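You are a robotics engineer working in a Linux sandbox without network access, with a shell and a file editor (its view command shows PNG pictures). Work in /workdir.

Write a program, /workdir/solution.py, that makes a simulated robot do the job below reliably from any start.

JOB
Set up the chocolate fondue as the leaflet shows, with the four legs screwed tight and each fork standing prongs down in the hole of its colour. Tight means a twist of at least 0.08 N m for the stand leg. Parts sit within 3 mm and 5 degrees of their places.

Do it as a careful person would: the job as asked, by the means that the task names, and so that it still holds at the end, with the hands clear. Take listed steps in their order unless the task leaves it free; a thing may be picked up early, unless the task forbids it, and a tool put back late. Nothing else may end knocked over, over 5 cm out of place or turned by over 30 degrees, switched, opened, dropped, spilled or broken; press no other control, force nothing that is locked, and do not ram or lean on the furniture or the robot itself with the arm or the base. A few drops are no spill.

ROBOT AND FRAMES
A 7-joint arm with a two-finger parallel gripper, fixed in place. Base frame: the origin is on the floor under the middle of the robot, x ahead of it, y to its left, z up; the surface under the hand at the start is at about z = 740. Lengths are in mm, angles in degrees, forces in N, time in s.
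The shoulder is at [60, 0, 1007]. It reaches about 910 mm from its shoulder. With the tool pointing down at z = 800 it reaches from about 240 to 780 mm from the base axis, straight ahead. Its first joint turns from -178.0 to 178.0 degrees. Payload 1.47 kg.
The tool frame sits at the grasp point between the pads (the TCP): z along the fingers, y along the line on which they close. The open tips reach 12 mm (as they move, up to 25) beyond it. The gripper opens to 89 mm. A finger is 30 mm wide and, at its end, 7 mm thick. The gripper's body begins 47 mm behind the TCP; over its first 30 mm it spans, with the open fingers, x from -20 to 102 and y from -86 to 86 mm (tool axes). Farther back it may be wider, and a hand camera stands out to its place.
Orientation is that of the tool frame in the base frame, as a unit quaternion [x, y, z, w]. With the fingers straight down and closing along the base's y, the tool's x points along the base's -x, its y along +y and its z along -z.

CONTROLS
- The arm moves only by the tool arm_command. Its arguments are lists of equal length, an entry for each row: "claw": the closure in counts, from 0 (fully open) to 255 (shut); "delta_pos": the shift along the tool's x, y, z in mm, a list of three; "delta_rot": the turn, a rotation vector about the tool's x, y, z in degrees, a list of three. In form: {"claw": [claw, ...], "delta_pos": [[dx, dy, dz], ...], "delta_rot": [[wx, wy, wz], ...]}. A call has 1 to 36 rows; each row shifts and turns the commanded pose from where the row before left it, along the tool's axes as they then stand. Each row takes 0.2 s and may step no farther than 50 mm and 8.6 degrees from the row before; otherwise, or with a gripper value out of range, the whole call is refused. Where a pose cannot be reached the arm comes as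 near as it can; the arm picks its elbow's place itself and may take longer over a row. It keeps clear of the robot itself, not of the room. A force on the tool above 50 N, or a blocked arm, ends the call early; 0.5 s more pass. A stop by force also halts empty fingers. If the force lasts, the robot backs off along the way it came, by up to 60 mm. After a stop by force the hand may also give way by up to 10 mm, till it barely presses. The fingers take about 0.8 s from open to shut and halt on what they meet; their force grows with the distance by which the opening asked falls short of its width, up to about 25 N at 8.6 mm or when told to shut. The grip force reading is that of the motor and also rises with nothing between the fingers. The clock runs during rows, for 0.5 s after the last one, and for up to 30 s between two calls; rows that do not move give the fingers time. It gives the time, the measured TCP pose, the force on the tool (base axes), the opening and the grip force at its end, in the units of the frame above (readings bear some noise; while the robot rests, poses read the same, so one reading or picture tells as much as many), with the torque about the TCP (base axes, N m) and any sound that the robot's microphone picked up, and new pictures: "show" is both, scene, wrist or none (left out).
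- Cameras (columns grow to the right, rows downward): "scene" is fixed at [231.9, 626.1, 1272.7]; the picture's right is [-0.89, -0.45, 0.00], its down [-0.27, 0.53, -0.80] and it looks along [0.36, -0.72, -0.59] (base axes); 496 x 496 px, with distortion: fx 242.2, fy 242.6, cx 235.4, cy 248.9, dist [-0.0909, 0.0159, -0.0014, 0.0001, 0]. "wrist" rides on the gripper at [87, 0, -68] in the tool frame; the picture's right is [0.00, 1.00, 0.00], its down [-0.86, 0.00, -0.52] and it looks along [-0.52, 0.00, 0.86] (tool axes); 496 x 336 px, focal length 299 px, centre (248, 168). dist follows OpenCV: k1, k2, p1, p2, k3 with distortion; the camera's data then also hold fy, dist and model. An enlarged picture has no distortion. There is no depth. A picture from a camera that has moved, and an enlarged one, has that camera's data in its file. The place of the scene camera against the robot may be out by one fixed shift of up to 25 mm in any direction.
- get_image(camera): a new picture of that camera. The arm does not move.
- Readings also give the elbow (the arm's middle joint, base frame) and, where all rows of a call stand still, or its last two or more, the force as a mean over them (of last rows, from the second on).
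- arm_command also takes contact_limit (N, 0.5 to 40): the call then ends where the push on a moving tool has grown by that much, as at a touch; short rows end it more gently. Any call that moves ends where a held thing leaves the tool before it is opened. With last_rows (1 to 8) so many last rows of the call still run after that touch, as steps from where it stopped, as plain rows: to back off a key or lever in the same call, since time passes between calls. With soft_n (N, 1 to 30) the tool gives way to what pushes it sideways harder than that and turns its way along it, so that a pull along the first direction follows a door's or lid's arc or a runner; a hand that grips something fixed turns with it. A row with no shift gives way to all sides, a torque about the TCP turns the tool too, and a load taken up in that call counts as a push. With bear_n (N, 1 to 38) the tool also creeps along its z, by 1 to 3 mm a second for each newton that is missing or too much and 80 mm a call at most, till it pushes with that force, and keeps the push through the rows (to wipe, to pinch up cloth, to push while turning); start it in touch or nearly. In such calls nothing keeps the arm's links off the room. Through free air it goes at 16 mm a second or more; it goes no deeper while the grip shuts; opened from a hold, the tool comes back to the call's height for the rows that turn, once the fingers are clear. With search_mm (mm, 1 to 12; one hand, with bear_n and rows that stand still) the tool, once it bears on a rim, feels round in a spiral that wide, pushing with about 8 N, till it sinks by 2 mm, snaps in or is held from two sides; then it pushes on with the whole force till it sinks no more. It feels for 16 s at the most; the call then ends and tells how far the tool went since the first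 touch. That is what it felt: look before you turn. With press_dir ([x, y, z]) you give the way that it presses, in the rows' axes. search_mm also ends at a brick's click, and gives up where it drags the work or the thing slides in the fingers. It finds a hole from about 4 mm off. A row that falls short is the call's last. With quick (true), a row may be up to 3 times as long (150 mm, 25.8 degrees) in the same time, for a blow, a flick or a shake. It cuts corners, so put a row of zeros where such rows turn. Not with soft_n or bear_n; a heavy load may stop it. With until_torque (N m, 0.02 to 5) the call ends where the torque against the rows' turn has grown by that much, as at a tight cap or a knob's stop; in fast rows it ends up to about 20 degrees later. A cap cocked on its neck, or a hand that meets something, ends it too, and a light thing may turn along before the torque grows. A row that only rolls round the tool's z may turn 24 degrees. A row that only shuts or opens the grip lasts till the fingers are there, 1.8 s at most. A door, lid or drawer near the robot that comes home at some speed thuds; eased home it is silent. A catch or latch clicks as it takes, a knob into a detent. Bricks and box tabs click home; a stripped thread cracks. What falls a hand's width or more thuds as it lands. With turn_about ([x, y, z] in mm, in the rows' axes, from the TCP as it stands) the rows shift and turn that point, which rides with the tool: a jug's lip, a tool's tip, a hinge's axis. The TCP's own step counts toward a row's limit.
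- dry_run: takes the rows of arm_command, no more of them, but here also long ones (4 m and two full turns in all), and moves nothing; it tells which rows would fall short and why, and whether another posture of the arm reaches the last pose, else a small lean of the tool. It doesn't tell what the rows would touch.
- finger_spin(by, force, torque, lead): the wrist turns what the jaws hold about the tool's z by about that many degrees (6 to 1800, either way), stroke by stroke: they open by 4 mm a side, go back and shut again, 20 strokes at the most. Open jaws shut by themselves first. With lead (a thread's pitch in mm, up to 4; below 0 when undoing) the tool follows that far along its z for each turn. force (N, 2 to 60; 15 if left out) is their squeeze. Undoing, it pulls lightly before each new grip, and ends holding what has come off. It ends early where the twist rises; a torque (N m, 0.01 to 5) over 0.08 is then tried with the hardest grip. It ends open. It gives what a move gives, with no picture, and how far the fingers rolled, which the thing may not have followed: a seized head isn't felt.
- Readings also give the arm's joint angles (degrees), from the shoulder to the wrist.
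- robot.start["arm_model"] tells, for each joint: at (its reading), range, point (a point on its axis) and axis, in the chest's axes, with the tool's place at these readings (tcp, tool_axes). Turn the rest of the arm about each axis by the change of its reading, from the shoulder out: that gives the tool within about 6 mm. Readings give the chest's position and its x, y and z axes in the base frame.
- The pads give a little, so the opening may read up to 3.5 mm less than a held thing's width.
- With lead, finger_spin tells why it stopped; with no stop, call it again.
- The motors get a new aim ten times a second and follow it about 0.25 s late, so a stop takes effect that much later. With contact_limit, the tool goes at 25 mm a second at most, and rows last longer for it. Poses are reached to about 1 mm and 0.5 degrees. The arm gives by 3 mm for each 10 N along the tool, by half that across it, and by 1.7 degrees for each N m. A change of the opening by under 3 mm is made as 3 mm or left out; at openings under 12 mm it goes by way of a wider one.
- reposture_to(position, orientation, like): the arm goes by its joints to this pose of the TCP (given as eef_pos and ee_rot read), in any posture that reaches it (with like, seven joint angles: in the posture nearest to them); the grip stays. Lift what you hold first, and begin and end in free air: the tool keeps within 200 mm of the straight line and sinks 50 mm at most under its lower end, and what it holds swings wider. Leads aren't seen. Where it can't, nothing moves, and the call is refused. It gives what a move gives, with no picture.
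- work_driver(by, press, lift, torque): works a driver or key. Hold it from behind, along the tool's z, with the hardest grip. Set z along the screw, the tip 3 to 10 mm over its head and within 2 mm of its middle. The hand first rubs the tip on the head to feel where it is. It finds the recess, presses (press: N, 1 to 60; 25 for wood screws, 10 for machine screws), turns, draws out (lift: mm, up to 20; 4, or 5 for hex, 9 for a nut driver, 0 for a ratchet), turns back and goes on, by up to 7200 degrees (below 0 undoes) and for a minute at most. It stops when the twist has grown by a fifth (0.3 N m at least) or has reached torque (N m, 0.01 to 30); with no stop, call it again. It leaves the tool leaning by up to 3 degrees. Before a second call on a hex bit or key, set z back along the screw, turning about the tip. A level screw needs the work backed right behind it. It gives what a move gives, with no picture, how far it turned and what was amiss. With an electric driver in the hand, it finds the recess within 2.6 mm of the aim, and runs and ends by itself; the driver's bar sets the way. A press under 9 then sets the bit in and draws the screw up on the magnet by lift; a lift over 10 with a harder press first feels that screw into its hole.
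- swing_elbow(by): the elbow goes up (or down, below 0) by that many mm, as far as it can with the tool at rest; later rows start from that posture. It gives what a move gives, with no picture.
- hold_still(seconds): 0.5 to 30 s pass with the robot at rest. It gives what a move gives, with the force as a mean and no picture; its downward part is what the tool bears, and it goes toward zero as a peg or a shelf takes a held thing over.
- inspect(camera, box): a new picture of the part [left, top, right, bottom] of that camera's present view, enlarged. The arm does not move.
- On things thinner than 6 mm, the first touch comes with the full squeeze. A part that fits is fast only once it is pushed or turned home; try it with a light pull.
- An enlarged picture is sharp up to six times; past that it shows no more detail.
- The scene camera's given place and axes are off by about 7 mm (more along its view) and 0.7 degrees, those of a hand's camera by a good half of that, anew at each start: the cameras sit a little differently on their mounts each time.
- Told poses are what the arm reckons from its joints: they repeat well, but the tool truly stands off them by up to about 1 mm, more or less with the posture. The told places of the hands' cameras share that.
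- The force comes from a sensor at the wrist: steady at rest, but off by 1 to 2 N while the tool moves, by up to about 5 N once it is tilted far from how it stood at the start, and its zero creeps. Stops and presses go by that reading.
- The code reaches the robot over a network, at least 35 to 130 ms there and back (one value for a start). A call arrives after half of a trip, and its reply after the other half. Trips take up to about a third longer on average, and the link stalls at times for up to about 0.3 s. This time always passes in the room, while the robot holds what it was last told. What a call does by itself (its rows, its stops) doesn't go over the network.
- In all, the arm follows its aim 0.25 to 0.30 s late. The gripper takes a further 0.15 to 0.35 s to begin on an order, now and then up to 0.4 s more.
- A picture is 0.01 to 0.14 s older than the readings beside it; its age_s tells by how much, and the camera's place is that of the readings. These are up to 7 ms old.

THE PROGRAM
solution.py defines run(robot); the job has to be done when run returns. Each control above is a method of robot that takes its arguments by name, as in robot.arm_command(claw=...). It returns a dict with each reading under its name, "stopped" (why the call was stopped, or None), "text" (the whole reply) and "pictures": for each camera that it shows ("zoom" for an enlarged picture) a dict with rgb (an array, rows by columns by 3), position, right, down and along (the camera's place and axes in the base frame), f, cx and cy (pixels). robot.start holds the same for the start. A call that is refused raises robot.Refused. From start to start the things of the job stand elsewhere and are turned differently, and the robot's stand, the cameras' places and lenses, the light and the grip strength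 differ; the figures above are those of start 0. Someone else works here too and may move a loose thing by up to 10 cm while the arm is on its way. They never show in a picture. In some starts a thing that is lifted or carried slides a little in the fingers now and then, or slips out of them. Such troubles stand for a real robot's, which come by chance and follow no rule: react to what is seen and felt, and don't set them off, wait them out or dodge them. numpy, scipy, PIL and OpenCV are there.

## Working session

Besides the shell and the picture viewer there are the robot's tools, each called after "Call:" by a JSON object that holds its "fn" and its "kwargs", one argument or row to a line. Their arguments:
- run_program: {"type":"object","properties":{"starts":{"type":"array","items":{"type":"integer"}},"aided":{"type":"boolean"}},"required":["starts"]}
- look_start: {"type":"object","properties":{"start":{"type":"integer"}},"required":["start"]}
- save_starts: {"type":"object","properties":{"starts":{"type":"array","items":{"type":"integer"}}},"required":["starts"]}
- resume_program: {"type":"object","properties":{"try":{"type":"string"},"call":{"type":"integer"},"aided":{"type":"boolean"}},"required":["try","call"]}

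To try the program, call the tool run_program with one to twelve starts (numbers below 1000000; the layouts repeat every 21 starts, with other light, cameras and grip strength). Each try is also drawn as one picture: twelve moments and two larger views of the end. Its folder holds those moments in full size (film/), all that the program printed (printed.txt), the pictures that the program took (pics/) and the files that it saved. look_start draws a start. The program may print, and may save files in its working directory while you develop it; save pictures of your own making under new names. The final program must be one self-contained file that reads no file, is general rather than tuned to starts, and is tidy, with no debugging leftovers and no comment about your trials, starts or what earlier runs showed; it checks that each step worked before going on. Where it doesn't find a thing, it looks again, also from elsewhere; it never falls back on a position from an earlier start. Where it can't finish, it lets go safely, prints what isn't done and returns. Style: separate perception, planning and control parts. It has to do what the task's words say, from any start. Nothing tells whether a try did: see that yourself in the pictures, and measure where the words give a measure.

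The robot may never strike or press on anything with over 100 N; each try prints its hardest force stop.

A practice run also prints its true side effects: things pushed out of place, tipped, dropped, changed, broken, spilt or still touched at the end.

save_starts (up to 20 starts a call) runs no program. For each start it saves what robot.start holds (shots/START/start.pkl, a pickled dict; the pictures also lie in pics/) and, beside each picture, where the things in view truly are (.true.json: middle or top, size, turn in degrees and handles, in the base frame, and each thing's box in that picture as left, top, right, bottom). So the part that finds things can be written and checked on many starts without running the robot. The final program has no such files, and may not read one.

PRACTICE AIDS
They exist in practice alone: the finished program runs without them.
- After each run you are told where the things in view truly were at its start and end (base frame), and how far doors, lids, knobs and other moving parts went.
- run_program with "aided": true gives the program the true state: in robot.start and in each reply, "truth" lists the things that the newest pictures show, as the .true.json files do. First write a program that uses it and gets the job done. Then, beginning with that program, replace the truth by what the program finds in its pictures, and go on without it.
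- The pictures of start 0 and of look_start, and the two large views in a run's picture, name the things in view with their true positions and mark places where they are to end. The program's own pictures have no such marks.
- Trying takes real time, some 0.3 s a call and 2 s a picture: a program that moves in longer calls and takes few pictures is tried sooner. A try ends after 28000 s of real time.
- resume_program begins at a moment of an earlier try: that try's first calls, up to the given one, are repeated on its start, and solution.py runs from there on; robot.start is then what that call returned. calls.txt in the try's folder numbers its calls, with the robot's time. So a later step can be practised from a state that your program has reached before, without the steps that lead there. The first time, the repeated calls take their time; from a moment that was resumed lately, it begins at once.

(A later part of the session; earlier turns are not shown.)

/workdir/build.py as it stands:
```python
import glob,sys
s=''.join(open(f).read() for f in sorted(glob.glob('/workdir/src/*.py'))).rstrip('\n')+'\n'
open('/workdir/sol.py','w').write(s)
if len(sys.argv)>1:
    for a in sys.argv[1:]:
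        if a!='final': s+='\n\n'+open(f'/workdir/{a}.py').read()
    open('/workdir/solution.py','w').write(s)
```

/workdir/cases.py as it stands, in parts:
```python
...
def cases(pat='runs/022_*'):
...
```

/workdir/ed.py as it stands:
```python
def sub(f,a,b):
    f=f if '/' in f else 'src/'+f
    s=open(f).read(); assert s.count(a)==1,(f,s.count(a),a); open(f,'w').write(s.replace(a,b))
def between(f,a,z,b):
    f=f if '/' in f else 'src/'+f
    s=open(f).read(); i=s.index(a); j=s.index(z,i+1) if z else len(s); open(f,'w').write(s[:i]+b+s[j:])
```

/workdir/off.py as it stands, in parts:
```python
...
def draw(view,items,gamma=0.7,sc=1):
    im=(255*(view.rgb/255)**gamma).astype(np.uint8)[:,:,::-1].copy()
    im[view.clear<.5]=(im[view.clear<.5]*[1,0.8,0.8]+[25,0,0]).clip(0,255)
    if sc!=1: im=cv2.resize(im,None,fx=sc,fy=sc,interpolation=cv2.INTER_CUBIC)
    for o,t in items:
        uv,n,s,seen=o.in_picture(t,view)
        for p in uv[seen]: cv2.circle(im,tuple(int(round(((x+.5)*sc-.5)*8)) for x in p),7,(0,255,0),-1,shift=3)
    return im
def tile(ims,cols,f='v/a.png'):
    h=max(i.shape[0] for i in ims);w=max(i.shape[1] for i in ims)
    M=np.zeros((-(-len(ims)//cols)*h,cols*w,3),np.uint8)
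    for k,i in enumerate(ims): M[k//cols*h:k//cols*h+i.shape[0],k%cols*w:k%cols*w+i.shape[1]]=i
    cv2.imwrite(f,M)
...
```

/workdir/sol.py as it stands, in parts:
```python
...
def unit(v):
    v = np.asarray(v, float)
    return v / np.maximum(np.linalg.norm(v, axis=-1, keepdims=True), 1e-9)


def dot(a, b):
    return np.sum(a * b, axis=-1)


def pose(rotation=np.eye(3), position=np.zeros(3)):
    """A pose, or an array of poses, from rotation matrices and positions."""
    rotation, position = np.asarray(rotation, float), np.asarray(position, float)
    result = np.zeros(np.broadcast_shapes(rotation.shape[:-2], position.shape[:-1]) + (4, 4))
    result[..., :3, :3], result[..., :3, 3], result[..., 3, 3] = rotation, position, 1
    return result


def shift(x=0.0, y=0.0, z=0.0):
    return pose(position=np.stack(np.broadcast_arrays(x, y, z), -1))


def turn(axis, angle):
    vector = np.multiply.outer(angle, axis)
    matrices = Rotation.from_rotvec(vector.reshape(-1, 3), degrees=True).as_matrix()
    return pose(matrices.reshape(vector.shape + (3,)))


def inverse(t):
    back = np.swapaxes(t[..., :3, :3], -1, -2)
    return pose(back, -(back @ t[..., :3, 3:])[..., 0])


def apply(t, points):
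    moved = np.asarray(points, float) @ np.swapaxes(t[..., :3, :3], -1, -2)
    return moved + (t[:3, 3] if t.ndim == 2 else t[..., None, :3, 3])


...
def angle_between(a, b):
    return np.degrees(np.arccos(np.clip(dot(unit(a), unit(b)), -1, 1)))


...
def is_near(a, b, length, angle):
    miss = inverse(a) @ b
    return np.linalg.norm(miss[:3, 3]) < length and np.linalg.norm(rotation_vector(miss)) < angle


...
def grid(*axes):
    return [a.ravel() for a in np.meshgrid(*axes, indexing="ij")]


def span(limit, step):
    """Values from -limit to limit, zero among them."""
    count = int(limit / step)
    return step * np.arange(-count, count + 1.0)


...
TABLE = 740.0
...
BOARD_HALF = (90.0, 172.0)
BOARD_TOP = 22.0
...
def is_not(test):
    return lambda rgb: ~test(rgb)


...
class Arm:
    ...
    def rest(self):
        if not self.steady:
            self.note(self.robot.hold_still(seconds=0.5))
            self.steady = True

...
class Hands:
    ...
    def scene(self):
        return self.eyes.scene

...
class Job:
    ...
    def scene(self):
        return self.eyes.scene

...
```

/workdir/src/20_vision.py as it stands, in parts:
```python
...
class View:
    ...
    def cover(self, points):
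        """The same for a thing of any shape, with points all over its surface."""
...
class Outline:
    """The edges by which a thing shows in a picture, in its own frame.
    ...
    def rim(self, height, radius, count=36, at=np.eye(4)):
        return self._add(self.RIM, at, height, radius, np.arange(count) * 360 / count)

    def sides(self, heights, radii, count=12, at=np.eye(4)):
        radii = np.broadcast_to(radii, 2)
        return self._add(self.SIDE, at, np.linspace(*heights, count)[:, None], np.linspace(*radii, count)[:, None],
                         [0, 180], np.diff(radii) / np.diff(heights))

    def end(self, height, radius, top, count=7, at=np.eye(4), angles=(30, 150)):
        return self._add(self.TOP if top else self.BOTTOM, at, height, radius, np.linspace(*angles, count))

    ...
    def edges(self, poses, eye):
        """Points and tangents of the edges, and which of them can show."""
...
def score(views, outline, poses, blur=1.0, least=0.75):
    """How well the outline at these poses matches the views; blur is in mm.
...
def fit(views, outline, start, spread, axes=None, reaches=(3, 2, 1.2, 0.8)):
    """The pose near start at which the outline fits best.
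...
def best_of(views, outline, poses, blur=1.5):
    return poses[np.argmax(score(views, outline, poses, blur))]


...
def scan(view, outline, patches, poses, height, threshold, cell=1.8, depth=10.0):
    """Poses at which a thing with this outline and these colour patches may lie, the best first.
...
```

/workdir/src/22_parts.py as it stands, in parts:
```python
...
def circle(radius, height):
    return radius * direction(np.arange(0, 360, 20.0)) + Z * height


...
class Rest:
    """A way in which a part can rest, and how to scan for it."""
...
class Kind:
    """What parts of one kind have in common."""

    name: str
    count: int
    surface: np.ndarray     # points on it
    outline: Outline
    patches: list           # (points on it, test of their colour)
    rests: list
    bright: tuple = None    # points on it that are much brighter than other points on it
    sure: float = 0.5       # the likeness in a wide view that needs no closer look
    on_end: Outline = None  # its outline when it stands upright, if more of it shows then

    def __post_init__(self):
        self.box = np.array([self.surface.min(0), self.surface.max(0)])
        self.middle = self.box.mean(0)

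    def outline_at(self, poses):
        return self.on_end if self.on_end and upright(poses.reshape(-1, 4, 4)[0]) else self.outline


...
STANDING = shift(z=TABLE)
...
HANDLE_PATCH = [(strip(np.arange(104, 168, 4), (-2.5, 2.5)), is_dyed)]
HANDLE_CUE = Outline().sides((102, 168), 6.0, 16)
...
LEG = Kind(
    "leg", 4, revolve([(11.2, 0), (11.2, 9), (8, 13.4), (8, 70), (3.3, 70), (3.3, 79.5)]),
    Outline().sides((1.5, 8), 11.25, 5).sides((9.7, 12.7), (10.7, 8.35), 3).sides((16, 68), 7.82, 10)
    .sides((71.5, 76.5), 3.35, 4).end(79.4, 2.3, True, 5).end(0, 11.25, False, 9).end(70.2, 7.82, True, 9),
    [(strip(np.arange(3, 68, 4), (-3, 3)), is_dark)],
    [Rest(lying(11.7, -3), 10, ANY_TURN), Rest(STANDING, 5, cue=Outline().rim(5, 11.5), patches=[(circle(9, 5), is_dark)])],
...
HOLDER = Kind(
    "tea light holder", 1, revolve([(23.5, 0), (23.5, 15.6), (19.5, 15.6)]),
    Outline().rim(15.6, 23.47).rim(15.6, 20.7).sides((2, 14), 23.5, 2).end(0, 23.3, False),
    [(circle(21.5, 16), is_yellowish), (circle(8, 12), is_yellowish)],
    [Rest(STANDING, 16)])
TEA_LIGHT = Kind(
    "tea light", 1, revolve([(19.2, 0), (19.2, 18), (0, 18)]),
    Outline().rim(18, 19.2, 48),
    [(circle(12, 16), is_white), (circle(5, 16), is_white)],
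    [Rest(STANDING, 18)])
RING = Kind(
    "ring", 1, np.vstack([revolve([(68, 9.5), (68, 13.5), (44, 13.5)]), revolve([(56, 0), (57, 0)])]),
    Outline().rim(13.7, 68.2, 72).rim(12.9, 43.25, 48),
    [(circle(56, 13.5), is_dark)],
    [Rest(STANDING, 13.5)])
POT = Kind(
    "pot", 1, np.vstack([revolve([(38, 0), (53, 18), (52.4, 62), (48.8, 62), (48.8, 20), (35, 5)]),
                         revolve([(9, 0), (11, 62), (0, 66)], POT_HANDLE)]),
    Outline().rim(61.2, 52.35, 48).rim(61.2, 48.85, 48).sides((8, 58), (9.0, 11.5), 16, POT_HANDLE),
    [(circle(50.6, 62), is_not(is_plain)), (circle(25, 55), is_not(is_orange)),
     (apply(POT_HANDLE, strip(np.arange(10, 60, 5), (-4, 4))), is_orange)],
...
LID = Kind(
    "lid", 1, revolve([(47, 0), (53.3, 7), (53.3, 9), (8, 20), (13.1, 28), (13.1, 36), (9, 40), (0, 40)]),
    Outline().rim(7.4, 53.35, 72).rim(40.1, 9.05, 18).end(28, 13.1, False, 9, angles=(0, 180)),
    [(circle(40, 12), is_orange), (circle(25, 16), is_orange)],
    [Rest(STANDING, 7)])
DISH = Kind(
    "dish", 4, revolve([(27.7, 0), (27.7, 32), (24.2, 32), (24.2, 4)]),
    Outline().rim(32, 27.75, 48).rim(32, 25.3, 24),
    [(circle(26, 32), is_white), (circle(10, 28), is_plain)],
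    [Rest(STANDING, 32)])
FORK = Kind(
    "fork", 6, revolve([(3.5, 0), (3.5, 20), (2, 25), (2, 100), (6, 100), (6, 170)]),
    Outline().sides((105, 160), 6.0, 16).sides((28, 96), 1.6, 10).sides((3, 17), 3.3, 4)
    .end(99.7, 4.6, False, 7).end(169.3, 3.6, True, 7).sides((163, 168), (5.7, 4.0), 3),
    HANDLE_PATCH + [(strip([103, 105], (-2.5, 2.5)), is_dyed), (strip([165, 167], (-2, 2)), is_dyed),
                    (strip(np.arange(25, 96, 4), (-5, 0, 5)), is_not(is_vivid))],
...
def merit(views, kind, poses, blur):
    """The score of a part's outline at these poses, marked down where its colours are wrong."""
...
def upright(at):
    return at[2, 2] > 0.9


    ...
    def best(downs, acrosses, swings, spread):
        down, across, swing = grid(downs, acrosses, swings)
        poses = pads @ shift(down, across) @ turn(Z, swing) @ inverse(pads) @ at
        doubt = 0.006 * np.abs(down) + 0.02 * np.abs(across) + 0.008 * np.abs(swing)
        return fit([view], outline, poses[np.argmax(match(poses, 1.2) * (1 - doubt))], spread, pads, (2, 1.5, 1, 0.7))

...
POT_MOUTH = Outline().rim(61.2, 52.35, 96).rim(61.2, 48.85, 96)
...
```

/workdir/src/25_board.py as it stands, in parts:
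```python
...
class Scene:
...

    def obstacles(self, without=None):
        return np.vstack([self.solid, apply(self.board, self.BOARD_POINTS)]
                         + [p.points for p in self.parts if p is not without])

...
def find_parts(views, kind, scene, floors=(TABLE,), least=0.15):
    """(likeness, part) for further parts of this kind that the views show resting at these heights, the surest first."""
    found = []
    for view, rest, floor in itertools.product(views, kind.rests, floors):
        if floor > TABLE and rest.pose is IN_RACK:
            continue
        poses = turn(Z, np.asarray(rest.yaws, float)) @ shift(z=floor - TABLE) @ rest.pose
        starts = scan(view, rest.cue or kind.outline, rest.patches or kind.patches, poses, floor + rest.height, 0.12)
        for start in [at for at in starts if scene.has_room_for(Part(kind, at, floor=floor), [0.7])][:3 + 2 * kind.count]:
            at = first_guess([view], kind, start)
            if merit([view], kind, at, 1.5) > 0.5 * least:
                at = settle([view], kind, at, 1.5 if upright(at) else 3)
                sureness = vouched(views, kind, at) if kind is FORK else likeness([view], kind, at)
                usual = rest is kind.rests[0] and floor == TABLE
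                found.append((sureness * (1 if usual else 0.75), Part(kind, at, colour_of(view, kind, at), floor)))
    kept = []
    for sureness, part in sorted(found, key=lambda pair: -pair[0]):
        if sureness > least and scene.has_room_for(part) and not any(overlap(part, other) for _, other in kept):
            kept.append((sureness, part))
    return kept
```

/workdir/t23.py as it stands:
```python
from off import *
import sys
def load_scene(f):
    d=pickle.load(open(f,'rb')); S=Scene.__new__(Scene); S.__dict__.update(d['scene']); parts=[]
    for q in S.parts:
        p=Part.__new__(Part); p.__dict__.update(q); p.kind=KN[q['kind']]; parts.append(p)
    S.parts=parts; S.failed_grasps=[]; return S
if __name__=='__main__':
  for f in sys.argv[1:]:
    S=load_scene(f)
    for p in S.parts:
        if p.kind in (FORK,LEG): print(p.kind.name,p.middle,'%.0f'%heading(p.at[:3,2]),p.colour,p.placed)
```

View /workdir/v/a.png

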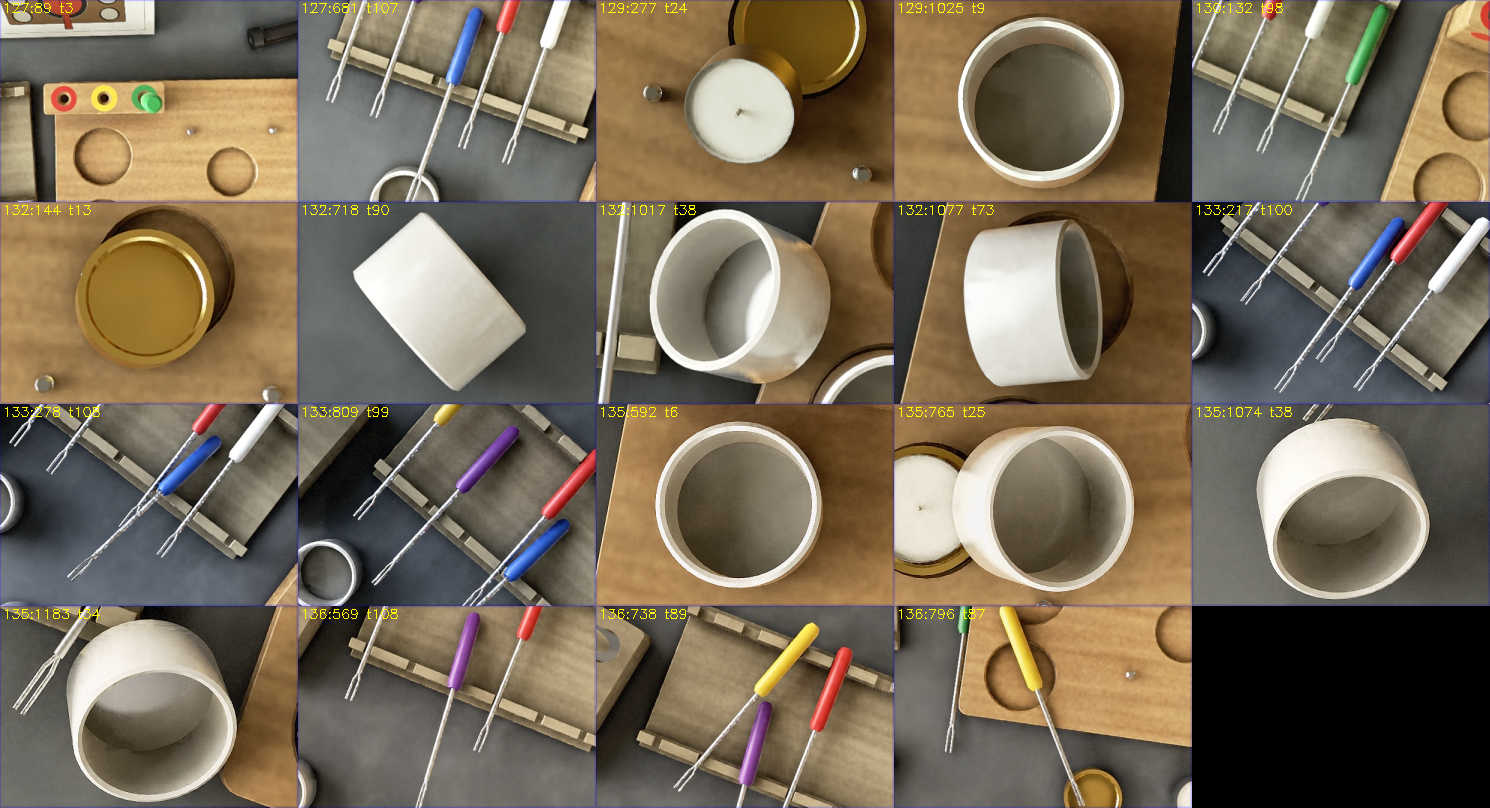

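```bash
cd /workdir && python3 - <<'E'
from ed import *
sub('22_parts.py','''    on_end: Outline = None  # its outline when it stands upright, if more of it shows then
''','''    on_end: Outline = None  # its outline when it stands upright, if that differs
''')
sub('22_parts.py','''        return self.on_end if self.on_end and upright(poses.reshape(-1, 4, 4)[0]) else self.outline
''','''        return self.on_end if self.on_end and poses.reshape(-1, 4, 4)[0, 2, 2] > (0.9 if self.is_rod else 0.995) else self.outline

    @property
    def is_rod(self):
        return self in (LEG, FORK)
''')
sub('22_parts.py','''    Outline().rim(18, 19.2, 48),
    [(circle(12, 16), is_white), (circle(5, 16), is_white)],
    [Rest(STANDING, 18)])''','''    Outline().rim(18, 19.2, 48).sides((2, 16), 19.2, 5).end(0, 19, False, 12),
    [(circle(12, 16), is_white), (circle(5, 16), is_white)],
    [Rest(STANDING, 18)], on_end=Outline().rim(18, 19.2, 48))''')
sub('22_parts.py','''    Outline().rim(32, 27.75, 48).rim(32, 25.3, 24),
    [(circle(26, 32), is_white), (circle(10, 28), is_plain)],
    [Rest(STANDING, 32)])''','''    Outline().rim(32, 27.75, 48).rim(32, 25.3, 24).sides((4, 30), 27.75, 7).end(0.7, 27.2, False, 16),
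    [(circle(26, 32), is_white), (circle(10, 28), is_plain)],
    [Rest(STANDING, 32)], on_end=Outline().rim(32, 27.75, 48).rim(32, 25.3, 24))''')
sub('25_board.py','starts = scan(view, rest.cue or kind.outline, rest.patches','starts = scan(view, rest.cue or kind.outline_at(poses), rest.patches')
E
cat > src/27_strays.py <<'E'


# ======================================================================================
# Perception: parts that have fallen and may lie any way
# ======================================================================================


@dataclass
class Fall:
    """How to scan for a fallen part."""

    cue: Outline            # edges that look the same however it is spun about its axis
    pivot: float            # where on its axis they are
    patches: list
    tilts: tuple

    def poses(self, height):
        """The ways in which the part may lie with its pivot at this height."""
        turns = [(yaw, tilt) for tilt in self.tilts for yaw in np.arange(0, 360, 360 if not tilt else self.pitch)]
        yaws, tilts = np.array(turns, float).T
        return shift(z=height) @ turn(Z, yaws) @ turn(Y, tilts) @ shift(z=-self.pivot)

    @property
    def pitch(self):
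        return 6 if min(self.tilts) else 20


def core(height):
    return [Z * height + offset for offset in 7 * np.vstack([np.eye(3), -np.eye(3)])]


ROUND = (0, 20, 32, 44, 56, 70, 88)
FALLS = {
    LEG: Fall(LEG.outline, 40, LEG.patches, (88, 60)),
    FORK: Fall(HANDLE_CUE, 135, HANDLE_PATCH, (90,)),
    HOLDER: Fall(HOLDER.outline, 14, [(core(8), is_yellowish)], ROUND),
    TEA_LIGHT: Fall(TEA_LIGHT.outline, 16, [(core(16), is_plain)], ROUND),
    RING: Fall(RING.outline, 13, RING.patches, ROUND[:5]),
    POT: Fall(POT_MOUTH, 61, POT.patches[:1], ROUND[:6]),
    LID: Fall(LID.outline, 8, LID.patches, ROUND[:5]),
    DISH: Fall(DISH.outline, 28, [(core(16), is_plain)], ROUND)}


def in_depth(views, kind, start, eye):
    """The pose that looks like start from this eye, and fits the other views as well."""
    fall = FALLS[kind]
    pivot = apply(start, fall.pivot * Z)
    sight = unit(pivot - eye)
    hinge = unit(np.cross(sight, start[:3, 2] + 0.001 * X))
    height, swing = grid(np.arange(4, 170, 4.0), span(50 if kind.is_rod else 120, 6))
    moved = pose(position=np.outer((TABLE + height - pivot[2]) / sight[2], sight) + pivot)
    poses = moved @ turn(hinge, swing) @ shift(*-pivot) @ start
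    at = best_of(views, fall.cue, poses[poses[:, 2, 2] > -0.6], 2.5)
    if kind.is_rod:
        along, yaw = grid(span(30, 3), (0, 180))
        poses = at @ shift(z=fall.pivot + along) @ turn(X, yaw) @ shift(z=-fall.pivot)
        at = poses[np.argmax(merit(views, kind, poses, 2))]
    return at


def fit_freely(views, kind, start, reaches):
    """The pose near start, shifted and turned in any way, at which a part fits the views best."""
    fall = FALLS[kind]
    axes = start @ shift(z=fall.pivot)
    if kind is POT:
        start = fit(views, POT_MOUTH, start, [3, 3, 3, 4, 4, 0], axes, reaches)
        poses = start @ turn(Z, np.arange(0, 360, 2.0))
        start = poses[np.argmax(merit(views, kind, poses, 1.5))]
        axes = start @ shift(z=fall.pivot)
    return fit(views, kind.outline, start, [3, 3, 3, 4, 4, 2 * (kind is POT)], axes, reaches)


def fallen_parts(views, kind, heights):
    """(likeness, pose) for the ways in which a fallen part may lie in these views, the surest first."""
    fall, found = FALLS[kind], []
    for height in TABLE + np.array(heights):
        for start in scan(views[0], fall.cue, fall.patches, fall.poses(height), height, 0.1, depth=99)[:6]:
            at = in_depth(views, kind, start, views[0].eye)
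            found.append((merit(views, kind, at, 2.5), at))
    kept = []
    for _, at in sorted(found, key=lambda pair: -pair[0]):
        if len(kept) < 6 and not any(is_near(at, other, 6, 360) for other in kept):
            kept.append(at)
    kept = [fit_freely(views, kind, at, (6, 4, 2.5, 1.5)) for at in kept]
    return sorted(((float(merit(views, kind, at, 1.0)), at) for at in kept), key=lambda pair: -pair[0])
E
cat > t41.py <<'E'
from cases import *
C=[c for c in cases() if c['kind'].name in sys.argv[1].split(',') or sys.argv[1]=='all' or c['id'] in sys.argv[1].split(',')]; ims=[]
for c in C:
    k=c['kind']; S=load_scene(c['state']); W=[kv(f) for f in c['wide'][:3]]; Zs=[kv(f) for f in c['zoom'][:3]]; t0=time.time()
    for v in W+Zs:
        for p in S.parts:
            if p.kind is k: v.cover(p.points)
    F=fallen_parts(W,k,(15,) if k.is_rod else (15,45,80,120)); t1=time.time()
    out=[]
    for m,at in F[:1]:
        a=fit_freely(Zs,k,at,(3,2,1.2,.8)); mid=apply(a,k.middle)
        out.append('%.2f/%.2f z%.2f t%3d/%s low%3d %s'%(m,max([x for x,b in F if np.linalg.norm(apply(b,k.middle)-mid)>15]+[0]),merit(Zs,k,a,.8),angle_between(a[:3,2],Z),c['tilt'],apply(a,k.surface)[:,2].min()-TABLE,'' if c['true'] is None else (mid-c['true']).round(1)))
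        im=cv2.resize(draw(Zs[0],[(k.outline,a)]),None,fx=.6,fy=.6,interpolation=cv2.INTER_AREA); cv2.putText(im,c['id'],(2,12),0,.45,(0,255,255)); ims.append(im)
    print(c['id'],k.name[-6:],len(W),'%.1fs'%(t1-t0),*out,flush=True)
tile(ims,5)
E
python3 build.py; python3 t41.py "dish,tea light,tea light holder"
```

```text
129:87 holder 3 7.0s 0.42/0.41 z0.00 t 99/0 low-20 [74.  72.1 -3.8]
129:141 holder 3 7.3s 0.58/0.49 z0.00 t 57/0 low-23 [228.1 -48.1  -7.6]
129:277  light 3 7.7s 0.67/0.46 z0.68 t 24/24 low 21 [ 0.8 -0.4  0.6]
129:873 dish 3 9.1s 0.36/0.23 z0.50 t  3/0 low 19 [ 0.8 -0.8 -1.2]
129:964 dish 3 8.1s 0.37/0.27 z0.42 t  7/0 low 11 [ 0.3 -0.3 -0.7]
129:1025 dish 3 8.3s 0.67/0.26 z0.72 t  9/9 low 15 [-0.3 -0.1 -0.6]
129:1312 dish 3 8.4s 0.35/0.34 z0.00 t117/0 low 15 [212.9 -89.9  15.6]
132:89 holder 3 7.7s 0.64/0.53 z0.71 t  2/0 low  0 [-1.5 -0.1 -0. ]
132:144 holder 3 7.8s 0.73/0.69 z0.00 t 77/13 low-23 [-96.  -15.4 -28.5]
132:275  light 3 7.6s 0.87/0.04 z0.91 t  0/0 low  0 [-1.1 -0.1  0.4]
132:334  light 3 7.7s 0.83/0.50 z0.76 t  0/0 low 22 [-0.8 -0.4  0.5]
132:423 dish 3 8.0s 0.66/0.34 z0.74 t  0/0 low 15 [-1.9  0.4  0.4]
132:478 dish 3 8.5s 0.66/0.14 z0.76 t  1/0 low 15 [-1.3  0.3  0.4]
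132:631 dish 3 9.3s 0.65/0.28 z0.78 t  0/0 low 22 [-0.8 -0.8  0.3]
132:718 dish 3 8.2s 0.43/0.14 z0.46 t 89/90 low  0 [-2.4 -1.1  0.7]
132:859 dish 3 8.4s 0.62/0.30 z0.78 t  1/0 low 15 [-1.3 -0.1  0.1]
132:1017 dish 3 8.7s 0.57/0.43 z0.78 t 38/38 low -1 [-1.3 -0.3  0.7]
132:1077 dish 3 8.3s 0.40/0.25 z0.00 t103/73 low  0 [-128.   -98.4  -15.7]
133:545 dish 3 8.2s 0.66/0.24 z0.80 t  0/0 low  0 [-0.5 -0.2 -0.8]
135:88 holder 3 7.4s 0.37/0.34 z0.00 t 64/0 low 11 [-129.5   91.5   12.5]
135:203 holder 3 7.8s 0.32/0.30 z0.00 t 65/0 low-10 [134.6 -98.9 -15.8]
135:340  light 3 7.6s 0.77/0.00 z0.80 t  1/0 low  0 [-1.4 -0.7  1. ]
135:399  light 3 7.4s 0.76/0.01 z0.78 t  1/0 low  0 [-1.7 -0.1  1.2]
135:532 dish 3 8.6s 0.25/0.23 z0.28 t 17/0 low-15 [ -3.6   1.3 -23.4]
135:592 dish 3 9.4s 0.64/0.06 z0.62 t  7/6 low 15 [-1.5 -0.   0.2]
135:765 dish 3 10.6s 0.57/0.06 z0.61 t 26/25 low 20 [-1.5 -0.   0.1]
135:951 dish 3 7.8s 0.65/0.10 z0.79 t  0/0 low  0 [-1.2 -1.2  0.4]
135:1074 dish 3 8.6s 0.63/0.31 z0.68 t 42/38 low  0 [-1.5 -0.6  0.6]
135:1183 dish 3 9.1s 0.61/0.29 z0.65 t 37/34 low -1 [-1.6 -1.2  1.2]
136:161 dish 3 8.8s 0.66/0.31 z0.79 t  0/0 low  0 [-0.2  0.3 -0.6]
```

View /workdir/v/a.png

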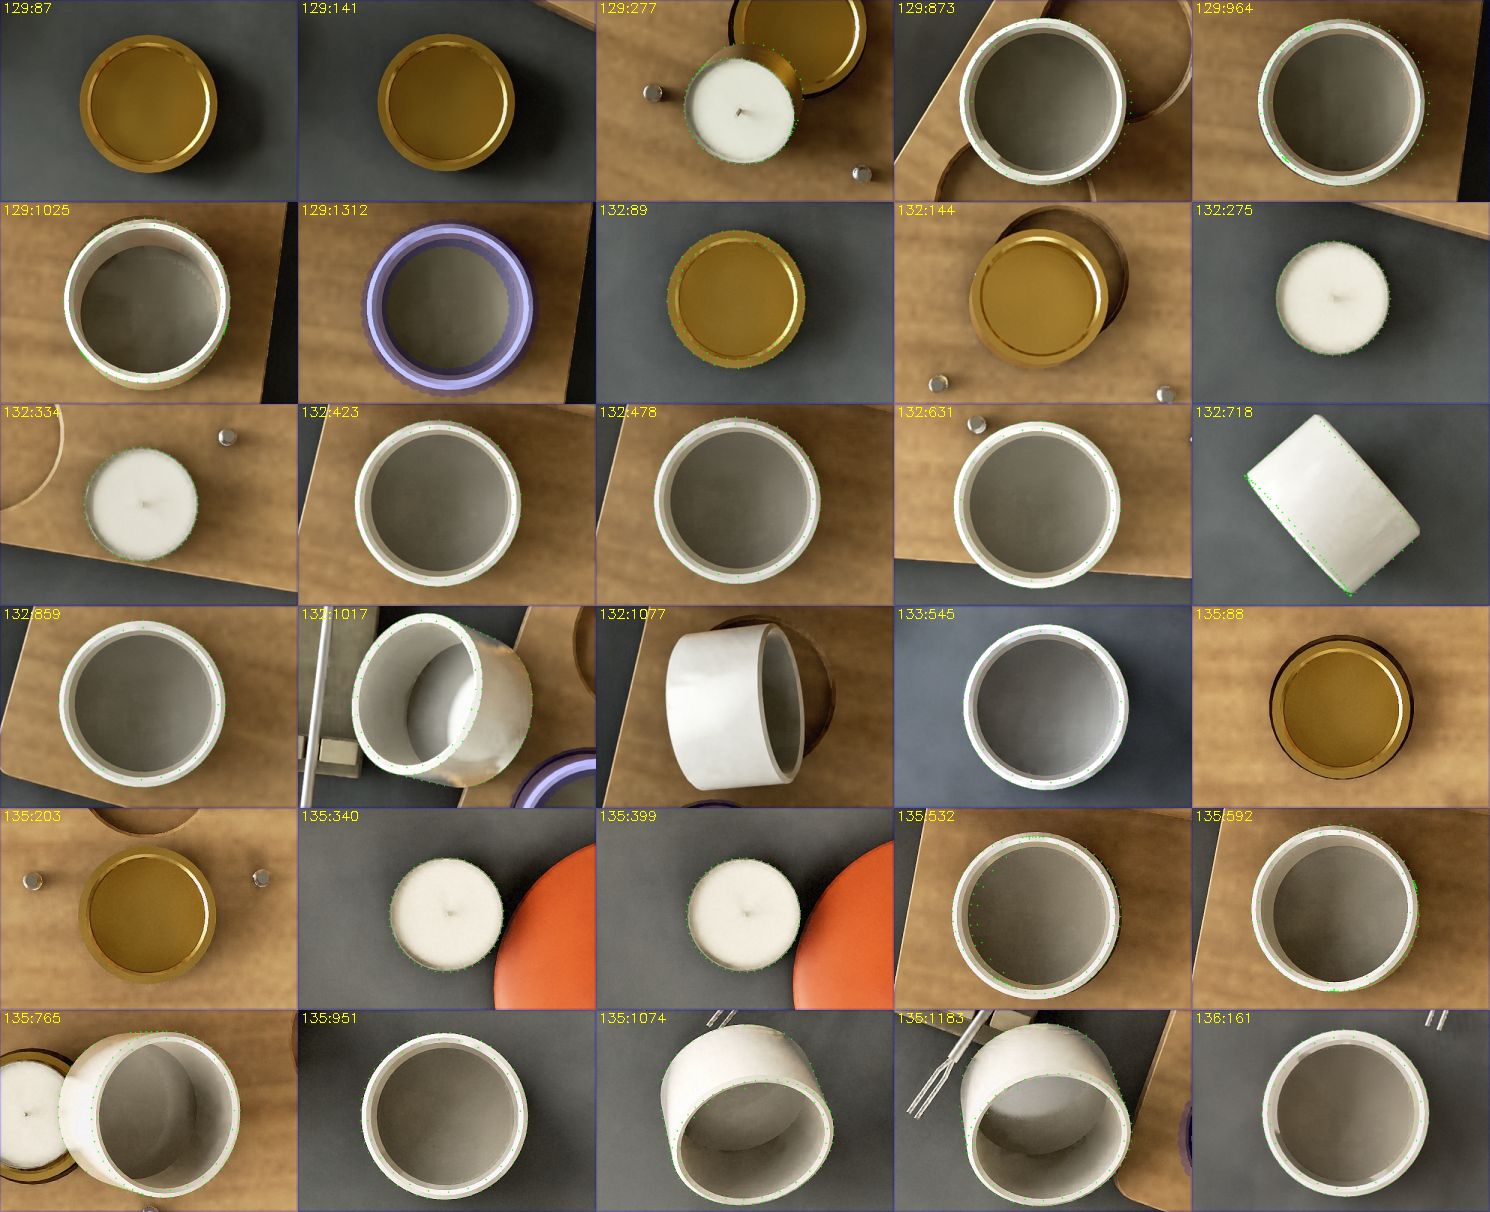

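```bash
cd /workdir && python3 - <<'E'
from ed import *
between('27_strays.py','ROUND = (','', '''ROUND = (0, 20, 32, 44, 56, 70, 88)
FALLS = {
    LEG: Fall(LEG.outline, 40, LEG.patches, (88, 60)),
    FORK: Fall(HANDLE_CUE, 135, HANDLE_PATCH, (90,)),
    HOLDER: Fall(HOLDER.outline, 14, [(core(8), is_yellowish)], ROUND[:4]),
    TEA_LIGHT: Fall(TEA_LIGHT.outline, 16, [(core(16), is_plain)], ROUND[:5]),
    RING: Fall(RING.outline, 13, RING.patches, ROUND[:5]),
    POT: Fall(POT_MOUTH, 61, POT.patches[:1], ROUND[:6]),
    LID: Fall(LID.outline, 8, LID.patches, ROUND[:5]),
    DISH: Fall(DISH.outline, 28, [(core(16), is_plain)], ROUND)}


def in_depth(views, kind, start, eye):
    """The pose that looks like start from this eye, and fits the other views as well."""
    fall = FALLS[kind]
    pivot = apply(start, fall.pivot * Z)
    sight = unit(pivot - eye)
    hinge = unit(np.cross(sight, start[:3, 2] + 0.001 * X))
    rise, swing = grid(np.arange(-12, 140, 4.0), span(50, 6)) if kind.is_rod else grid(span(24, 3), span(120, 6))
    poses = pose(position=np.outer(rise / sight[2], sight) + pivot) @ turn(hinge, swing) @ shift(*-pivot) @ start
    steepest = 140 if kind.is_rod else max(fall.tilts) + 12
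    at = best_of(views, fall.cue, poses[angle_between(poses[:, :3, 2], Z) < steepest], 2.0)
    if kind.is_rod:
        along, yaw = grid(span(30, 3), (0, 180))
        poses = at @ shift(z=fall.pivot + along) @ turn(X, yaw) @ shift(z=-fall.pivot)
        at = poses[np.argmax(merit(views, kind, poses, 2))]
    return at


def fit_freely(views, kind, at, paces):
    """The pose near this one, shifted and tilted in any way, at which a part fits the views best."""
    fall, outline = FALLS[kind], POT_MOUTH if kind is POT else kind.outline
    x, y, z, roll, pitch = grid(*[(0, -1, 1)] * 5)
    lever = np.degrees(1 / np.linalg.norm(fall.cue.edges(shift(z=-fall.pivot), 1e5 * X)[0], axis=1).max())
    for pace in paces:
        turns = turn(X, 1.5 * pace * lever * roll) @ turn(Y, 1.5 * pace * lever * pitch)
        moves = shift(pace * x, pace * y, pace * z + fall.pivot) @ turns @ shift(z=-fall.pivot)
        for _ in range(4):
            best = np.argmax(score(views, outline, at @ moves, 0.4 + 0.8 * pace))
            at = at @ moves[best]
            if not best:
                break
    if kind is POT:
        poses = at @ turn(Z, np.arange(0, 360, 1.5))
        at = poses[np.argmax(merit(views, kind, poses, 1.2))]
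    return at


def fallen_parts(views, kind, scene, heights):
    """(likeness, pose) for the ways in which a fallen part may lie in these views, the surest first."""
    fall, found = FALLS[kind], []
    for height in TABLE + np.array(heights):
        for start in scan(views[0], fall.cue, fall.patches, fall.poses(height), height, 0.1, depth=99)[:8 if kind.is_rod else 4]:
            at = in_depth(views, kind, start, views[0].eye)
            if scene.could_rest(kind, at, 9):
                found.append((merit(views, kind, at, 2.0), at))
    kept = []
    for _, at in sorted(found, key=lambda pair: -pair[0]):
        if len(kept) < 5 and not any(is_near(at, other, 4, 360) for other in kept):
            kept.append(at)
    kept = [fit_freely(views, kind, at, (2, 1)) for at in kept]
    return sorted(((float(merit(views, kind, at, 1.0)), at) for at in kept if scene.could_rest(kind, at, 6)),
                  key=lambda pair: -pair[0])
''')
sub('25_board.py','''    def obstacles(self, without=None):''','''    def could_rest(self, kind, at, play):
        """Whether a part at this pose would be borne by something, and not sunk into the table or the board."""
        points = apply(at, kind.surface[::3])
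        over_board = np.all(np.abs(apply(inverse(self.board), points)[:, :2]) < np.subtract(BOARD_HALF, play), axis=1)
        above = (points[:, 2] - TABLE - (BOARD_TOP - 6) * over_board).min()
        return above > -play and (above < play + 6 * over_board.any()
                                  or cKDTree(points).query(self.obstacles(), distance_upper_bound=play + 3)[0].min() < np.inf)

    def obstacles(self, without=None):''')
sub('./t41.py','fallen_parts(W,k,','fallen_parts(W,k,S,')
sub('./t41.py','fit_freely(Zs,k,at,(3,2,1.2,.8))','fit_freely(Zs,k,at,(1,.5,.25))')
E
python3 build.py; python3 t41.py "dish,tea light,tea light holder"
```

```text
129:87 holder 3 4.0s 0.63/0.43 z0.73 t  0/0 low  0 [ 0.2 -0.3  0.2]
129:141 holder 3 3.9s 0.64/0.36 z0.73 t  0/0 low  0 [ 0.1 -0.2  0.2]
129:277  light 3 5.0s 0.67/0.08 z0.67 t 25/24 low 19 [ 0.9 -1.1 -0.6]
129:873 dish 3 7.2s 0.12/0.07 z0.00 t104/0 low 18 [144.6 -34.   11.3]
129:964 dish 3 6.6s 0.63/0.16 z0.70 t  7/0 low 10 [ 0.5 -1.8 -1.7]
129:1025 dish 3 6.9s 0.62/0.22 z0.73 t 10/9 low 14 [-0.3  0.1 -0.8]
129:1312 dish 3 6.9s 0.21/0.15 z0.00 t 68/0 low 13 [156.2 194.5  12.8]
132:89 holder 3 4.0s 0.65/0.25 z0.69 t  1/0 low  0 [-1.5  0.3  0.6]
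132:144 holder 3 4.0s 0.54/0.29 z0.53 t  9/13 low 12 [ 0.9  1.  -6. ]
132:275  light 3 4.7s 0.86/0.02 z0.92 t  0/0 low  0 [-1.1 -0.1  0.5]
132:334  light 3 4.9s 0.80/0.11 z0.77 t  0/0 low 22 [-1.  -0.4  1. ]
132:423 dish 3 7.3s 0.67/0.14 z0.72 t  6/0 low 10 [-0.9 -0.7 -2.3]
132:478 dish 3 7.3s 0.66/0.17 z0.77 t  3/0 low 14 [-1.7  0.8  0.2]
132:631 dish 3 8.2s 0.65/0.23 z0.78 t  0/0 low 22 [-1.  -0.7  0.5]
132:718 dish 3 6.9s 0.45/0.14 z0.46 t 92/90 low  0 [-1.5 -0.7 -0.6]
132:859 dish 3 7.3s 0.66/0.32 z0.72 t  6/0 low 10 [-0.  -1.6 -2.3]
132:1017 dish 3 7.2s 0.57/0.15 z0.77 t 38/38 low  0 [-1.2 -0.1  0.9]
132:1077 dish 3 8.1s 0.43/0.23 z0.00 t 97/73 low  0 [-129.2  -99.2  -16.4]
133:545 dish 3 7.3s 0.65/0.03 z0.80 t  0/0 low  0 [-0.5 -0.1 -0.6]
135:88 holder 3 4.2s 0.59/0.27 z0.62 t  4/0 low 11 [-1.6  0.6 -2.4]
135:203 holder 3 4.1s 0.53/0.25 z0.62 t  9/0 low 14 [-1.  -0.3 -3.6]
135:340  light 3 4.8s 0.78/0.00 z0.81 t  0/0 low  1 [-1.4 -0.8  1.5]
135:399  light 3 4.6s 0.75/0.01 z0.79 t  4/0 low  0 [-2.3 -0.5  1.5]
135:532 dish 3 7.6s 0.03/0.03 z0.01 t 97/0 low 22 [-67.3  14.2  20.1]
135:592 dish 3 7.8s 0.60/0.04 z0.60 t  6/6 low 15 [-1.5  0.1 -0.1]
135:765 dish 3 8.4s 0.58/0.02 z0.64 t 26/25 low 21 [-1.6  0.1  0.6]
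135:951 dish 3 5.8s 0.64/0.02 z0.77 t  0/0 low  0 [-1.3 -1.2  0.4]
135:1074 dish 3 7.0s 0.63/0.27 z0.73 t 40/38 low  0 [-1.5 -0.4  0.4]
135:1183 dish 3 7.5s 0.60/0.03 z0.73 t 35/34 low  0 [-1.5 -1.   1.2]
136:161 dish 3 5.8s 0.65/0.05 z0.76 t  0/0 low  0 [-0.2  0.4 -0.5]
```

```bash
cd /workdir && python3 - <<'E'
from ed import *
sub('27_strays.py','DISH: Fall(DISH.outline, 28, [(core(16), is_plain)], ROUND)}','DISH: Fall(DISH.outline, 28, [(core(16), is_not(is_vivid))], ROUND)}')
between('27_strays.py','def fit_freely','', '''def meeting_point(eyes, points, weights):
    """Where the lines of sight from these eyes to these points come nearest to each other."""
    sights = unit(points - eyes)
    across = weights[:, None, None] * (np.eye(3) - sights[:, :, None] * sights[:, None]) + 0.002 * np.eye(3)
    return np.linalg.solve(across.sum(0), (across @ points[..., None]).sum(0))[:, 0]


def fit_freely(views, kind, at, paces):
    """The likeness and the pose of a part that lies near this pose, shifted and tilted in any way.

    It is placed in each view by itself, since the arm stands a little off its told poses.
    """
    fall, outline = FALLS[kind], POT_MOUTH if kind is POT else kind.outline
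    back, eyes = shift(z=-fall.pivot), np.array([view.eye for view in views])
    lever = np.linalg.norm(outline.edges(back, 1e5 * X)[0], axis=1).max()
    rotation, spots = pose(at[:3, :3]), np.tile(apply(at, fall.pivot * Z), (len(views), 1))
    for pace in paces:
        rolls, pitches = np.degrees(2 * pace / lever) * np.array(grid((0, -1, 1), (0, -1, 1)))
        offsets = np.column_stack(grid(span(2, 1), span(2, 1))) * pace
        for _ in range(5):
            turned = rotation @ turn(X, rolls) @ turn(Y, pitches)
            places = [spot + offsets @ view.camera[:3, :2].T for view, spot in zip(views, spots)]
            matches = np.array([score([view], outline, pose(position=place) @ turned[:, None] @ back, 0.4 + 0.8 * pace)
                                for view, place in zip(views, places)])
            best = np.argmax(matches.max(2).sum(0))
            rotation, spots = turned[best], np.array([p[m.argmax()] for p, m in zip(places, matches[:, best])])
            if not best:
                break
        middle = meeting_point(eyes, spots, np.maximum(matches[:, best].max(1), 0) ** 2)
        sights = unit(spots - eyes)
        spots = eyes + sights * dot(middle - eyes, sights)[:, None]
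    spins = rotation @ turn(Z, np.arange(0, 360 if kind is POT else 1, 1.5)) @ back
    merits = np.mean([merit([view], kind, shift(*spot) @ spins, 0.5 + paces[-1]) / (1 + np.sum((spot - middle) ** 2) / 25)
                      for view, spot in zip(views, spots)], axis=0)
    return float(merits.max()), shift(*middle) @ spins[merits.argmax()]


def fallen_parts(views, kind, scene, heights):
    """(likeness, pose) for the ways in which a fallen part may lie in these views, the surest first."""
    fall, found = FALLS[kind], []
    for height in TABLE + np.array(heights):
        for start in scan(views[0], fall.cue, fall.patches, fall.poses(height), height, 0.1, depth=99)[:8 if kind.is_rod else 4]:
            at = in_depth(views, kind, start, views[0].eye)
            if scene.could_rest(kind, at, 9):
                found.append((merit(views, kind, at, 2.0), at))
    kept = []
    for _, at in sorted(found, key=lambda pair: -pair[0]):
        if len(kept) < 5 and not any(is_near(at, other, 4, 360) for other in kept):
            kept.append(at)
    found = [fit_freely(views, kind, at, (1.5, 0.7)) for at in kept]
    return sorted((pair for pair in found if scene.could_rest(kind, pair[1], 6)), key=lambda pair: -pair[0])
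''')
sub('./t41.py','a=fit_freely(Zs,k,at,(1,.5,.25))','zm,a=fit_freely(Zs,k,at,(1,.5,.25))')
sub('./t41.py','merit(Zs,k,a,.8)','zm')
E
python3 build.py; python3 t41.py "dish,tea light,tea light holder"
```

```text
129:87 holder 3 3.3s 0.62/0.31 z0.64 t  6/0 low  0 [ 0.8 -1.2  1.4]
129:141 holder 3 3.4s 0.63/0.24 z0.73 t  1/0 low  0 [ 0.2 -0.2  0.3]
129:277  light 3 4.4s 0.67/0.10 z0.68 t 23/24 low 20 [ 0.6 -0.8 -0.2]
129:873 dish 3 6.5s 0.04/0.04 z0.00 t106/0 low 30 [-62.3 113.4  23.2]
129:964 dish 3 5.8s 0.28/0.15 z0.29 t 10/0 low 14 [ 0.1 -0.4  3.2]
129:1025 dish 3 6.4s 0.59/0.20 z0.47 t  8/9 low 16 [2.6 1.1 0.5]
129:1312 dish 3 5.8s 0.17/0.06 z0.00 t 68/0 low 13 [158.7 197.7  12.6]
132:89 holder 3 3.8s 0.65/0.07 z0.76 t  1/0 low  0 [-1.4  0.3  0.6]
132:144 holder 3 3.2s 0.54/0.31 z0.74 t 12/13 low 17 [-0.8  0.4  0.4]
132:275  light 3 4.2s 0.84/0.03 z0.92 t  0/0 low  0 [-1.2 -0.1  0.7]
132:334  light 3 4.3s 0.73/0.13 z0.72 t  5/0 low 21 [-1.6 -0.7  0.9]
132:423 dish 3 6.9s 0.67/0.18 z0.74 t  5/0 low 13 [-2.4  1.2 -0.4]
132:478 dish 3 6.4s 0.63/0.10 z0.54 t  8/0 low 17 [-2.7  2.   5.5]
132:631 dish 3 7.7s 0.66/0.04 z0.71 t  6/0 low 18 [ 0.4 -1.  -0.3]
132:718 dish 3 6.7s 0.47/0.06 z0.55 t 88/90 low  0 [-2.  -0.8 -0.5]
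132:859 dish 3 7.1s 0.65/0.31 z0.74 t  7/0 low 12 [-2.   0.2  0.2]
132:1017 dish 3 7.1s 0.58/0.21 z0.84 t 38/38 low -1 [-1.1 -0.2  0.7]
132:1077 dish 3 7.8s 0.44/0.11 z0.00 t 97/73 low  0 [-130.3  -94.   -16. ]
133:545 dish 3 6.8s 0.65/0.00 z0.79 t  0/0 low  0 [-0.4 -0.1 -0.3]
135:88 holder 3 3.8s 0.15/0.00 z0.00 t 17/0 low 16 [-178.4  -69.1    7. ]
135:203 holder 3 3.6s 0.53/0.30 z0.63 t 13/0 low 12 [-0.5 -0.  -4.9]
135:340  light 3 4.5s 0.68/0.00 z0.67 t  8/0 low  0 [-2.8 -0.9  2.7]
135:399  light 3 4.5s 0.68/0.01 z0.78 t  0/0 low  1 [-1.7 -0.2  1.8]
135:532 dish 3 6.8s 0.04/0.02 z0.00 t 59/0 low 15 [-131.8  148.8   15.1]
135:592 dish 3 6.9s 0.04/0.02 z0.00 t 58/6 low 17 [-129.   150.8   14.2]
135:765 dish 3 7.4s 0.51/0.03 z0.55 t 29/25 low 21 [-1.9  0.7  2.2]
135:951 dish 3 5.0s 0.64/0.00 z0.71 t  0/0 low  0 [-1.2 -1.2  0.8]
135:1074 dish 3 6.2s 0.62/0.20 z0.77 t 39/38 low  0 [-1.5 -0.4  0.8]
135:1183 dish 3 6.3s 0.02/0.01 z0.03 t 85/34 low 20 [34.4 21.2 22.6]
136:161 dish 3 5.5s 0.61/0.05 z0.64 t  4/0 low  0 [-1.8  0.5  1.7]
```

```bash
cd /workdir && python3 - <<'E'
from ed import *
sub('27_strays.py','DISH: Fall(DISH.outline, 28, [(core(16), is_not(is_vivid))], ROUND)}','DISH: Fall(DISH.outline, 28, DISH.patches[:1], ROUND)}')
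sub('27_strays.py','''        rolls, pitches = np.degrees(2 * pace / lever) * np.array(grid((0, -1, 1), (0, -1, 1)))
        offsets = np.column_stack(grid(span(2, 1), span(2, 1))) * pace
        for _ in range(5):''','''        rolls, pitches = np.degrees(2 * pace / lever) * np.array(grid(*[(0, -1, 1, -2, 2)] * 2))
        offsets = np.column_stack(grid(span(2, 1), span(2, 1))) * pace
        for _ in range(3):''')
E
cat > t42.py <<'E'
from cases import *
C=[c for c in cases() if c['id'] in sys.argv[1].split(',')]; ims=[]
for c in C:
    k=c['kind']; S=load_scene(c['state']); W=[kv(f) for f in c['wide'][:3]]
    for v in W:
        for p in S.parts:
            if p.kind is k: v.cover(p.points)
    F=fallen_parts(W,k,S,(15,) if k.is_rod else (15,45,80,120))
    print(c['id'],[('%.2f'%m,int(angle_between(a[:3,2],Z)),(apply(a,k.middle)-(c['true'] if c['true'] is not None else c['from'])).round()) for m,a in F])
    ims+= [draw(v,[(k.outline,a) for m,a in F]) for v in W]
tile(ims,3)
E
python3 build.py; python3 t42.py 132:1077,129:873,135:88
```

```text
129:873 [('0.62', 8, array([ 0., -0.,  1.])), ('0.28', 109, array([-27., 161.,  -9.])), ('0.21', 67, array([-19., 118.,  19.])), ('0.09', 71, array([114., 147.,  -3.]))]
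132:1077 [('0.47', 93, array([-131., -100.,  -18.])), ('0.30', 15, array([ -2.,  -1., -10.])), ('0.17', 68, array([-96.,  88.,  -3.])), ('0.04', 63, array([ 84., 114.,  40.]))]
135:88 [('0.26', 13, array([-128.,   41.,    0.])), ('0.11', 18, array([-174.,  -68.,   -3.])), ('0.10', 19, array([-178.,  -73.,    6.]))]
```

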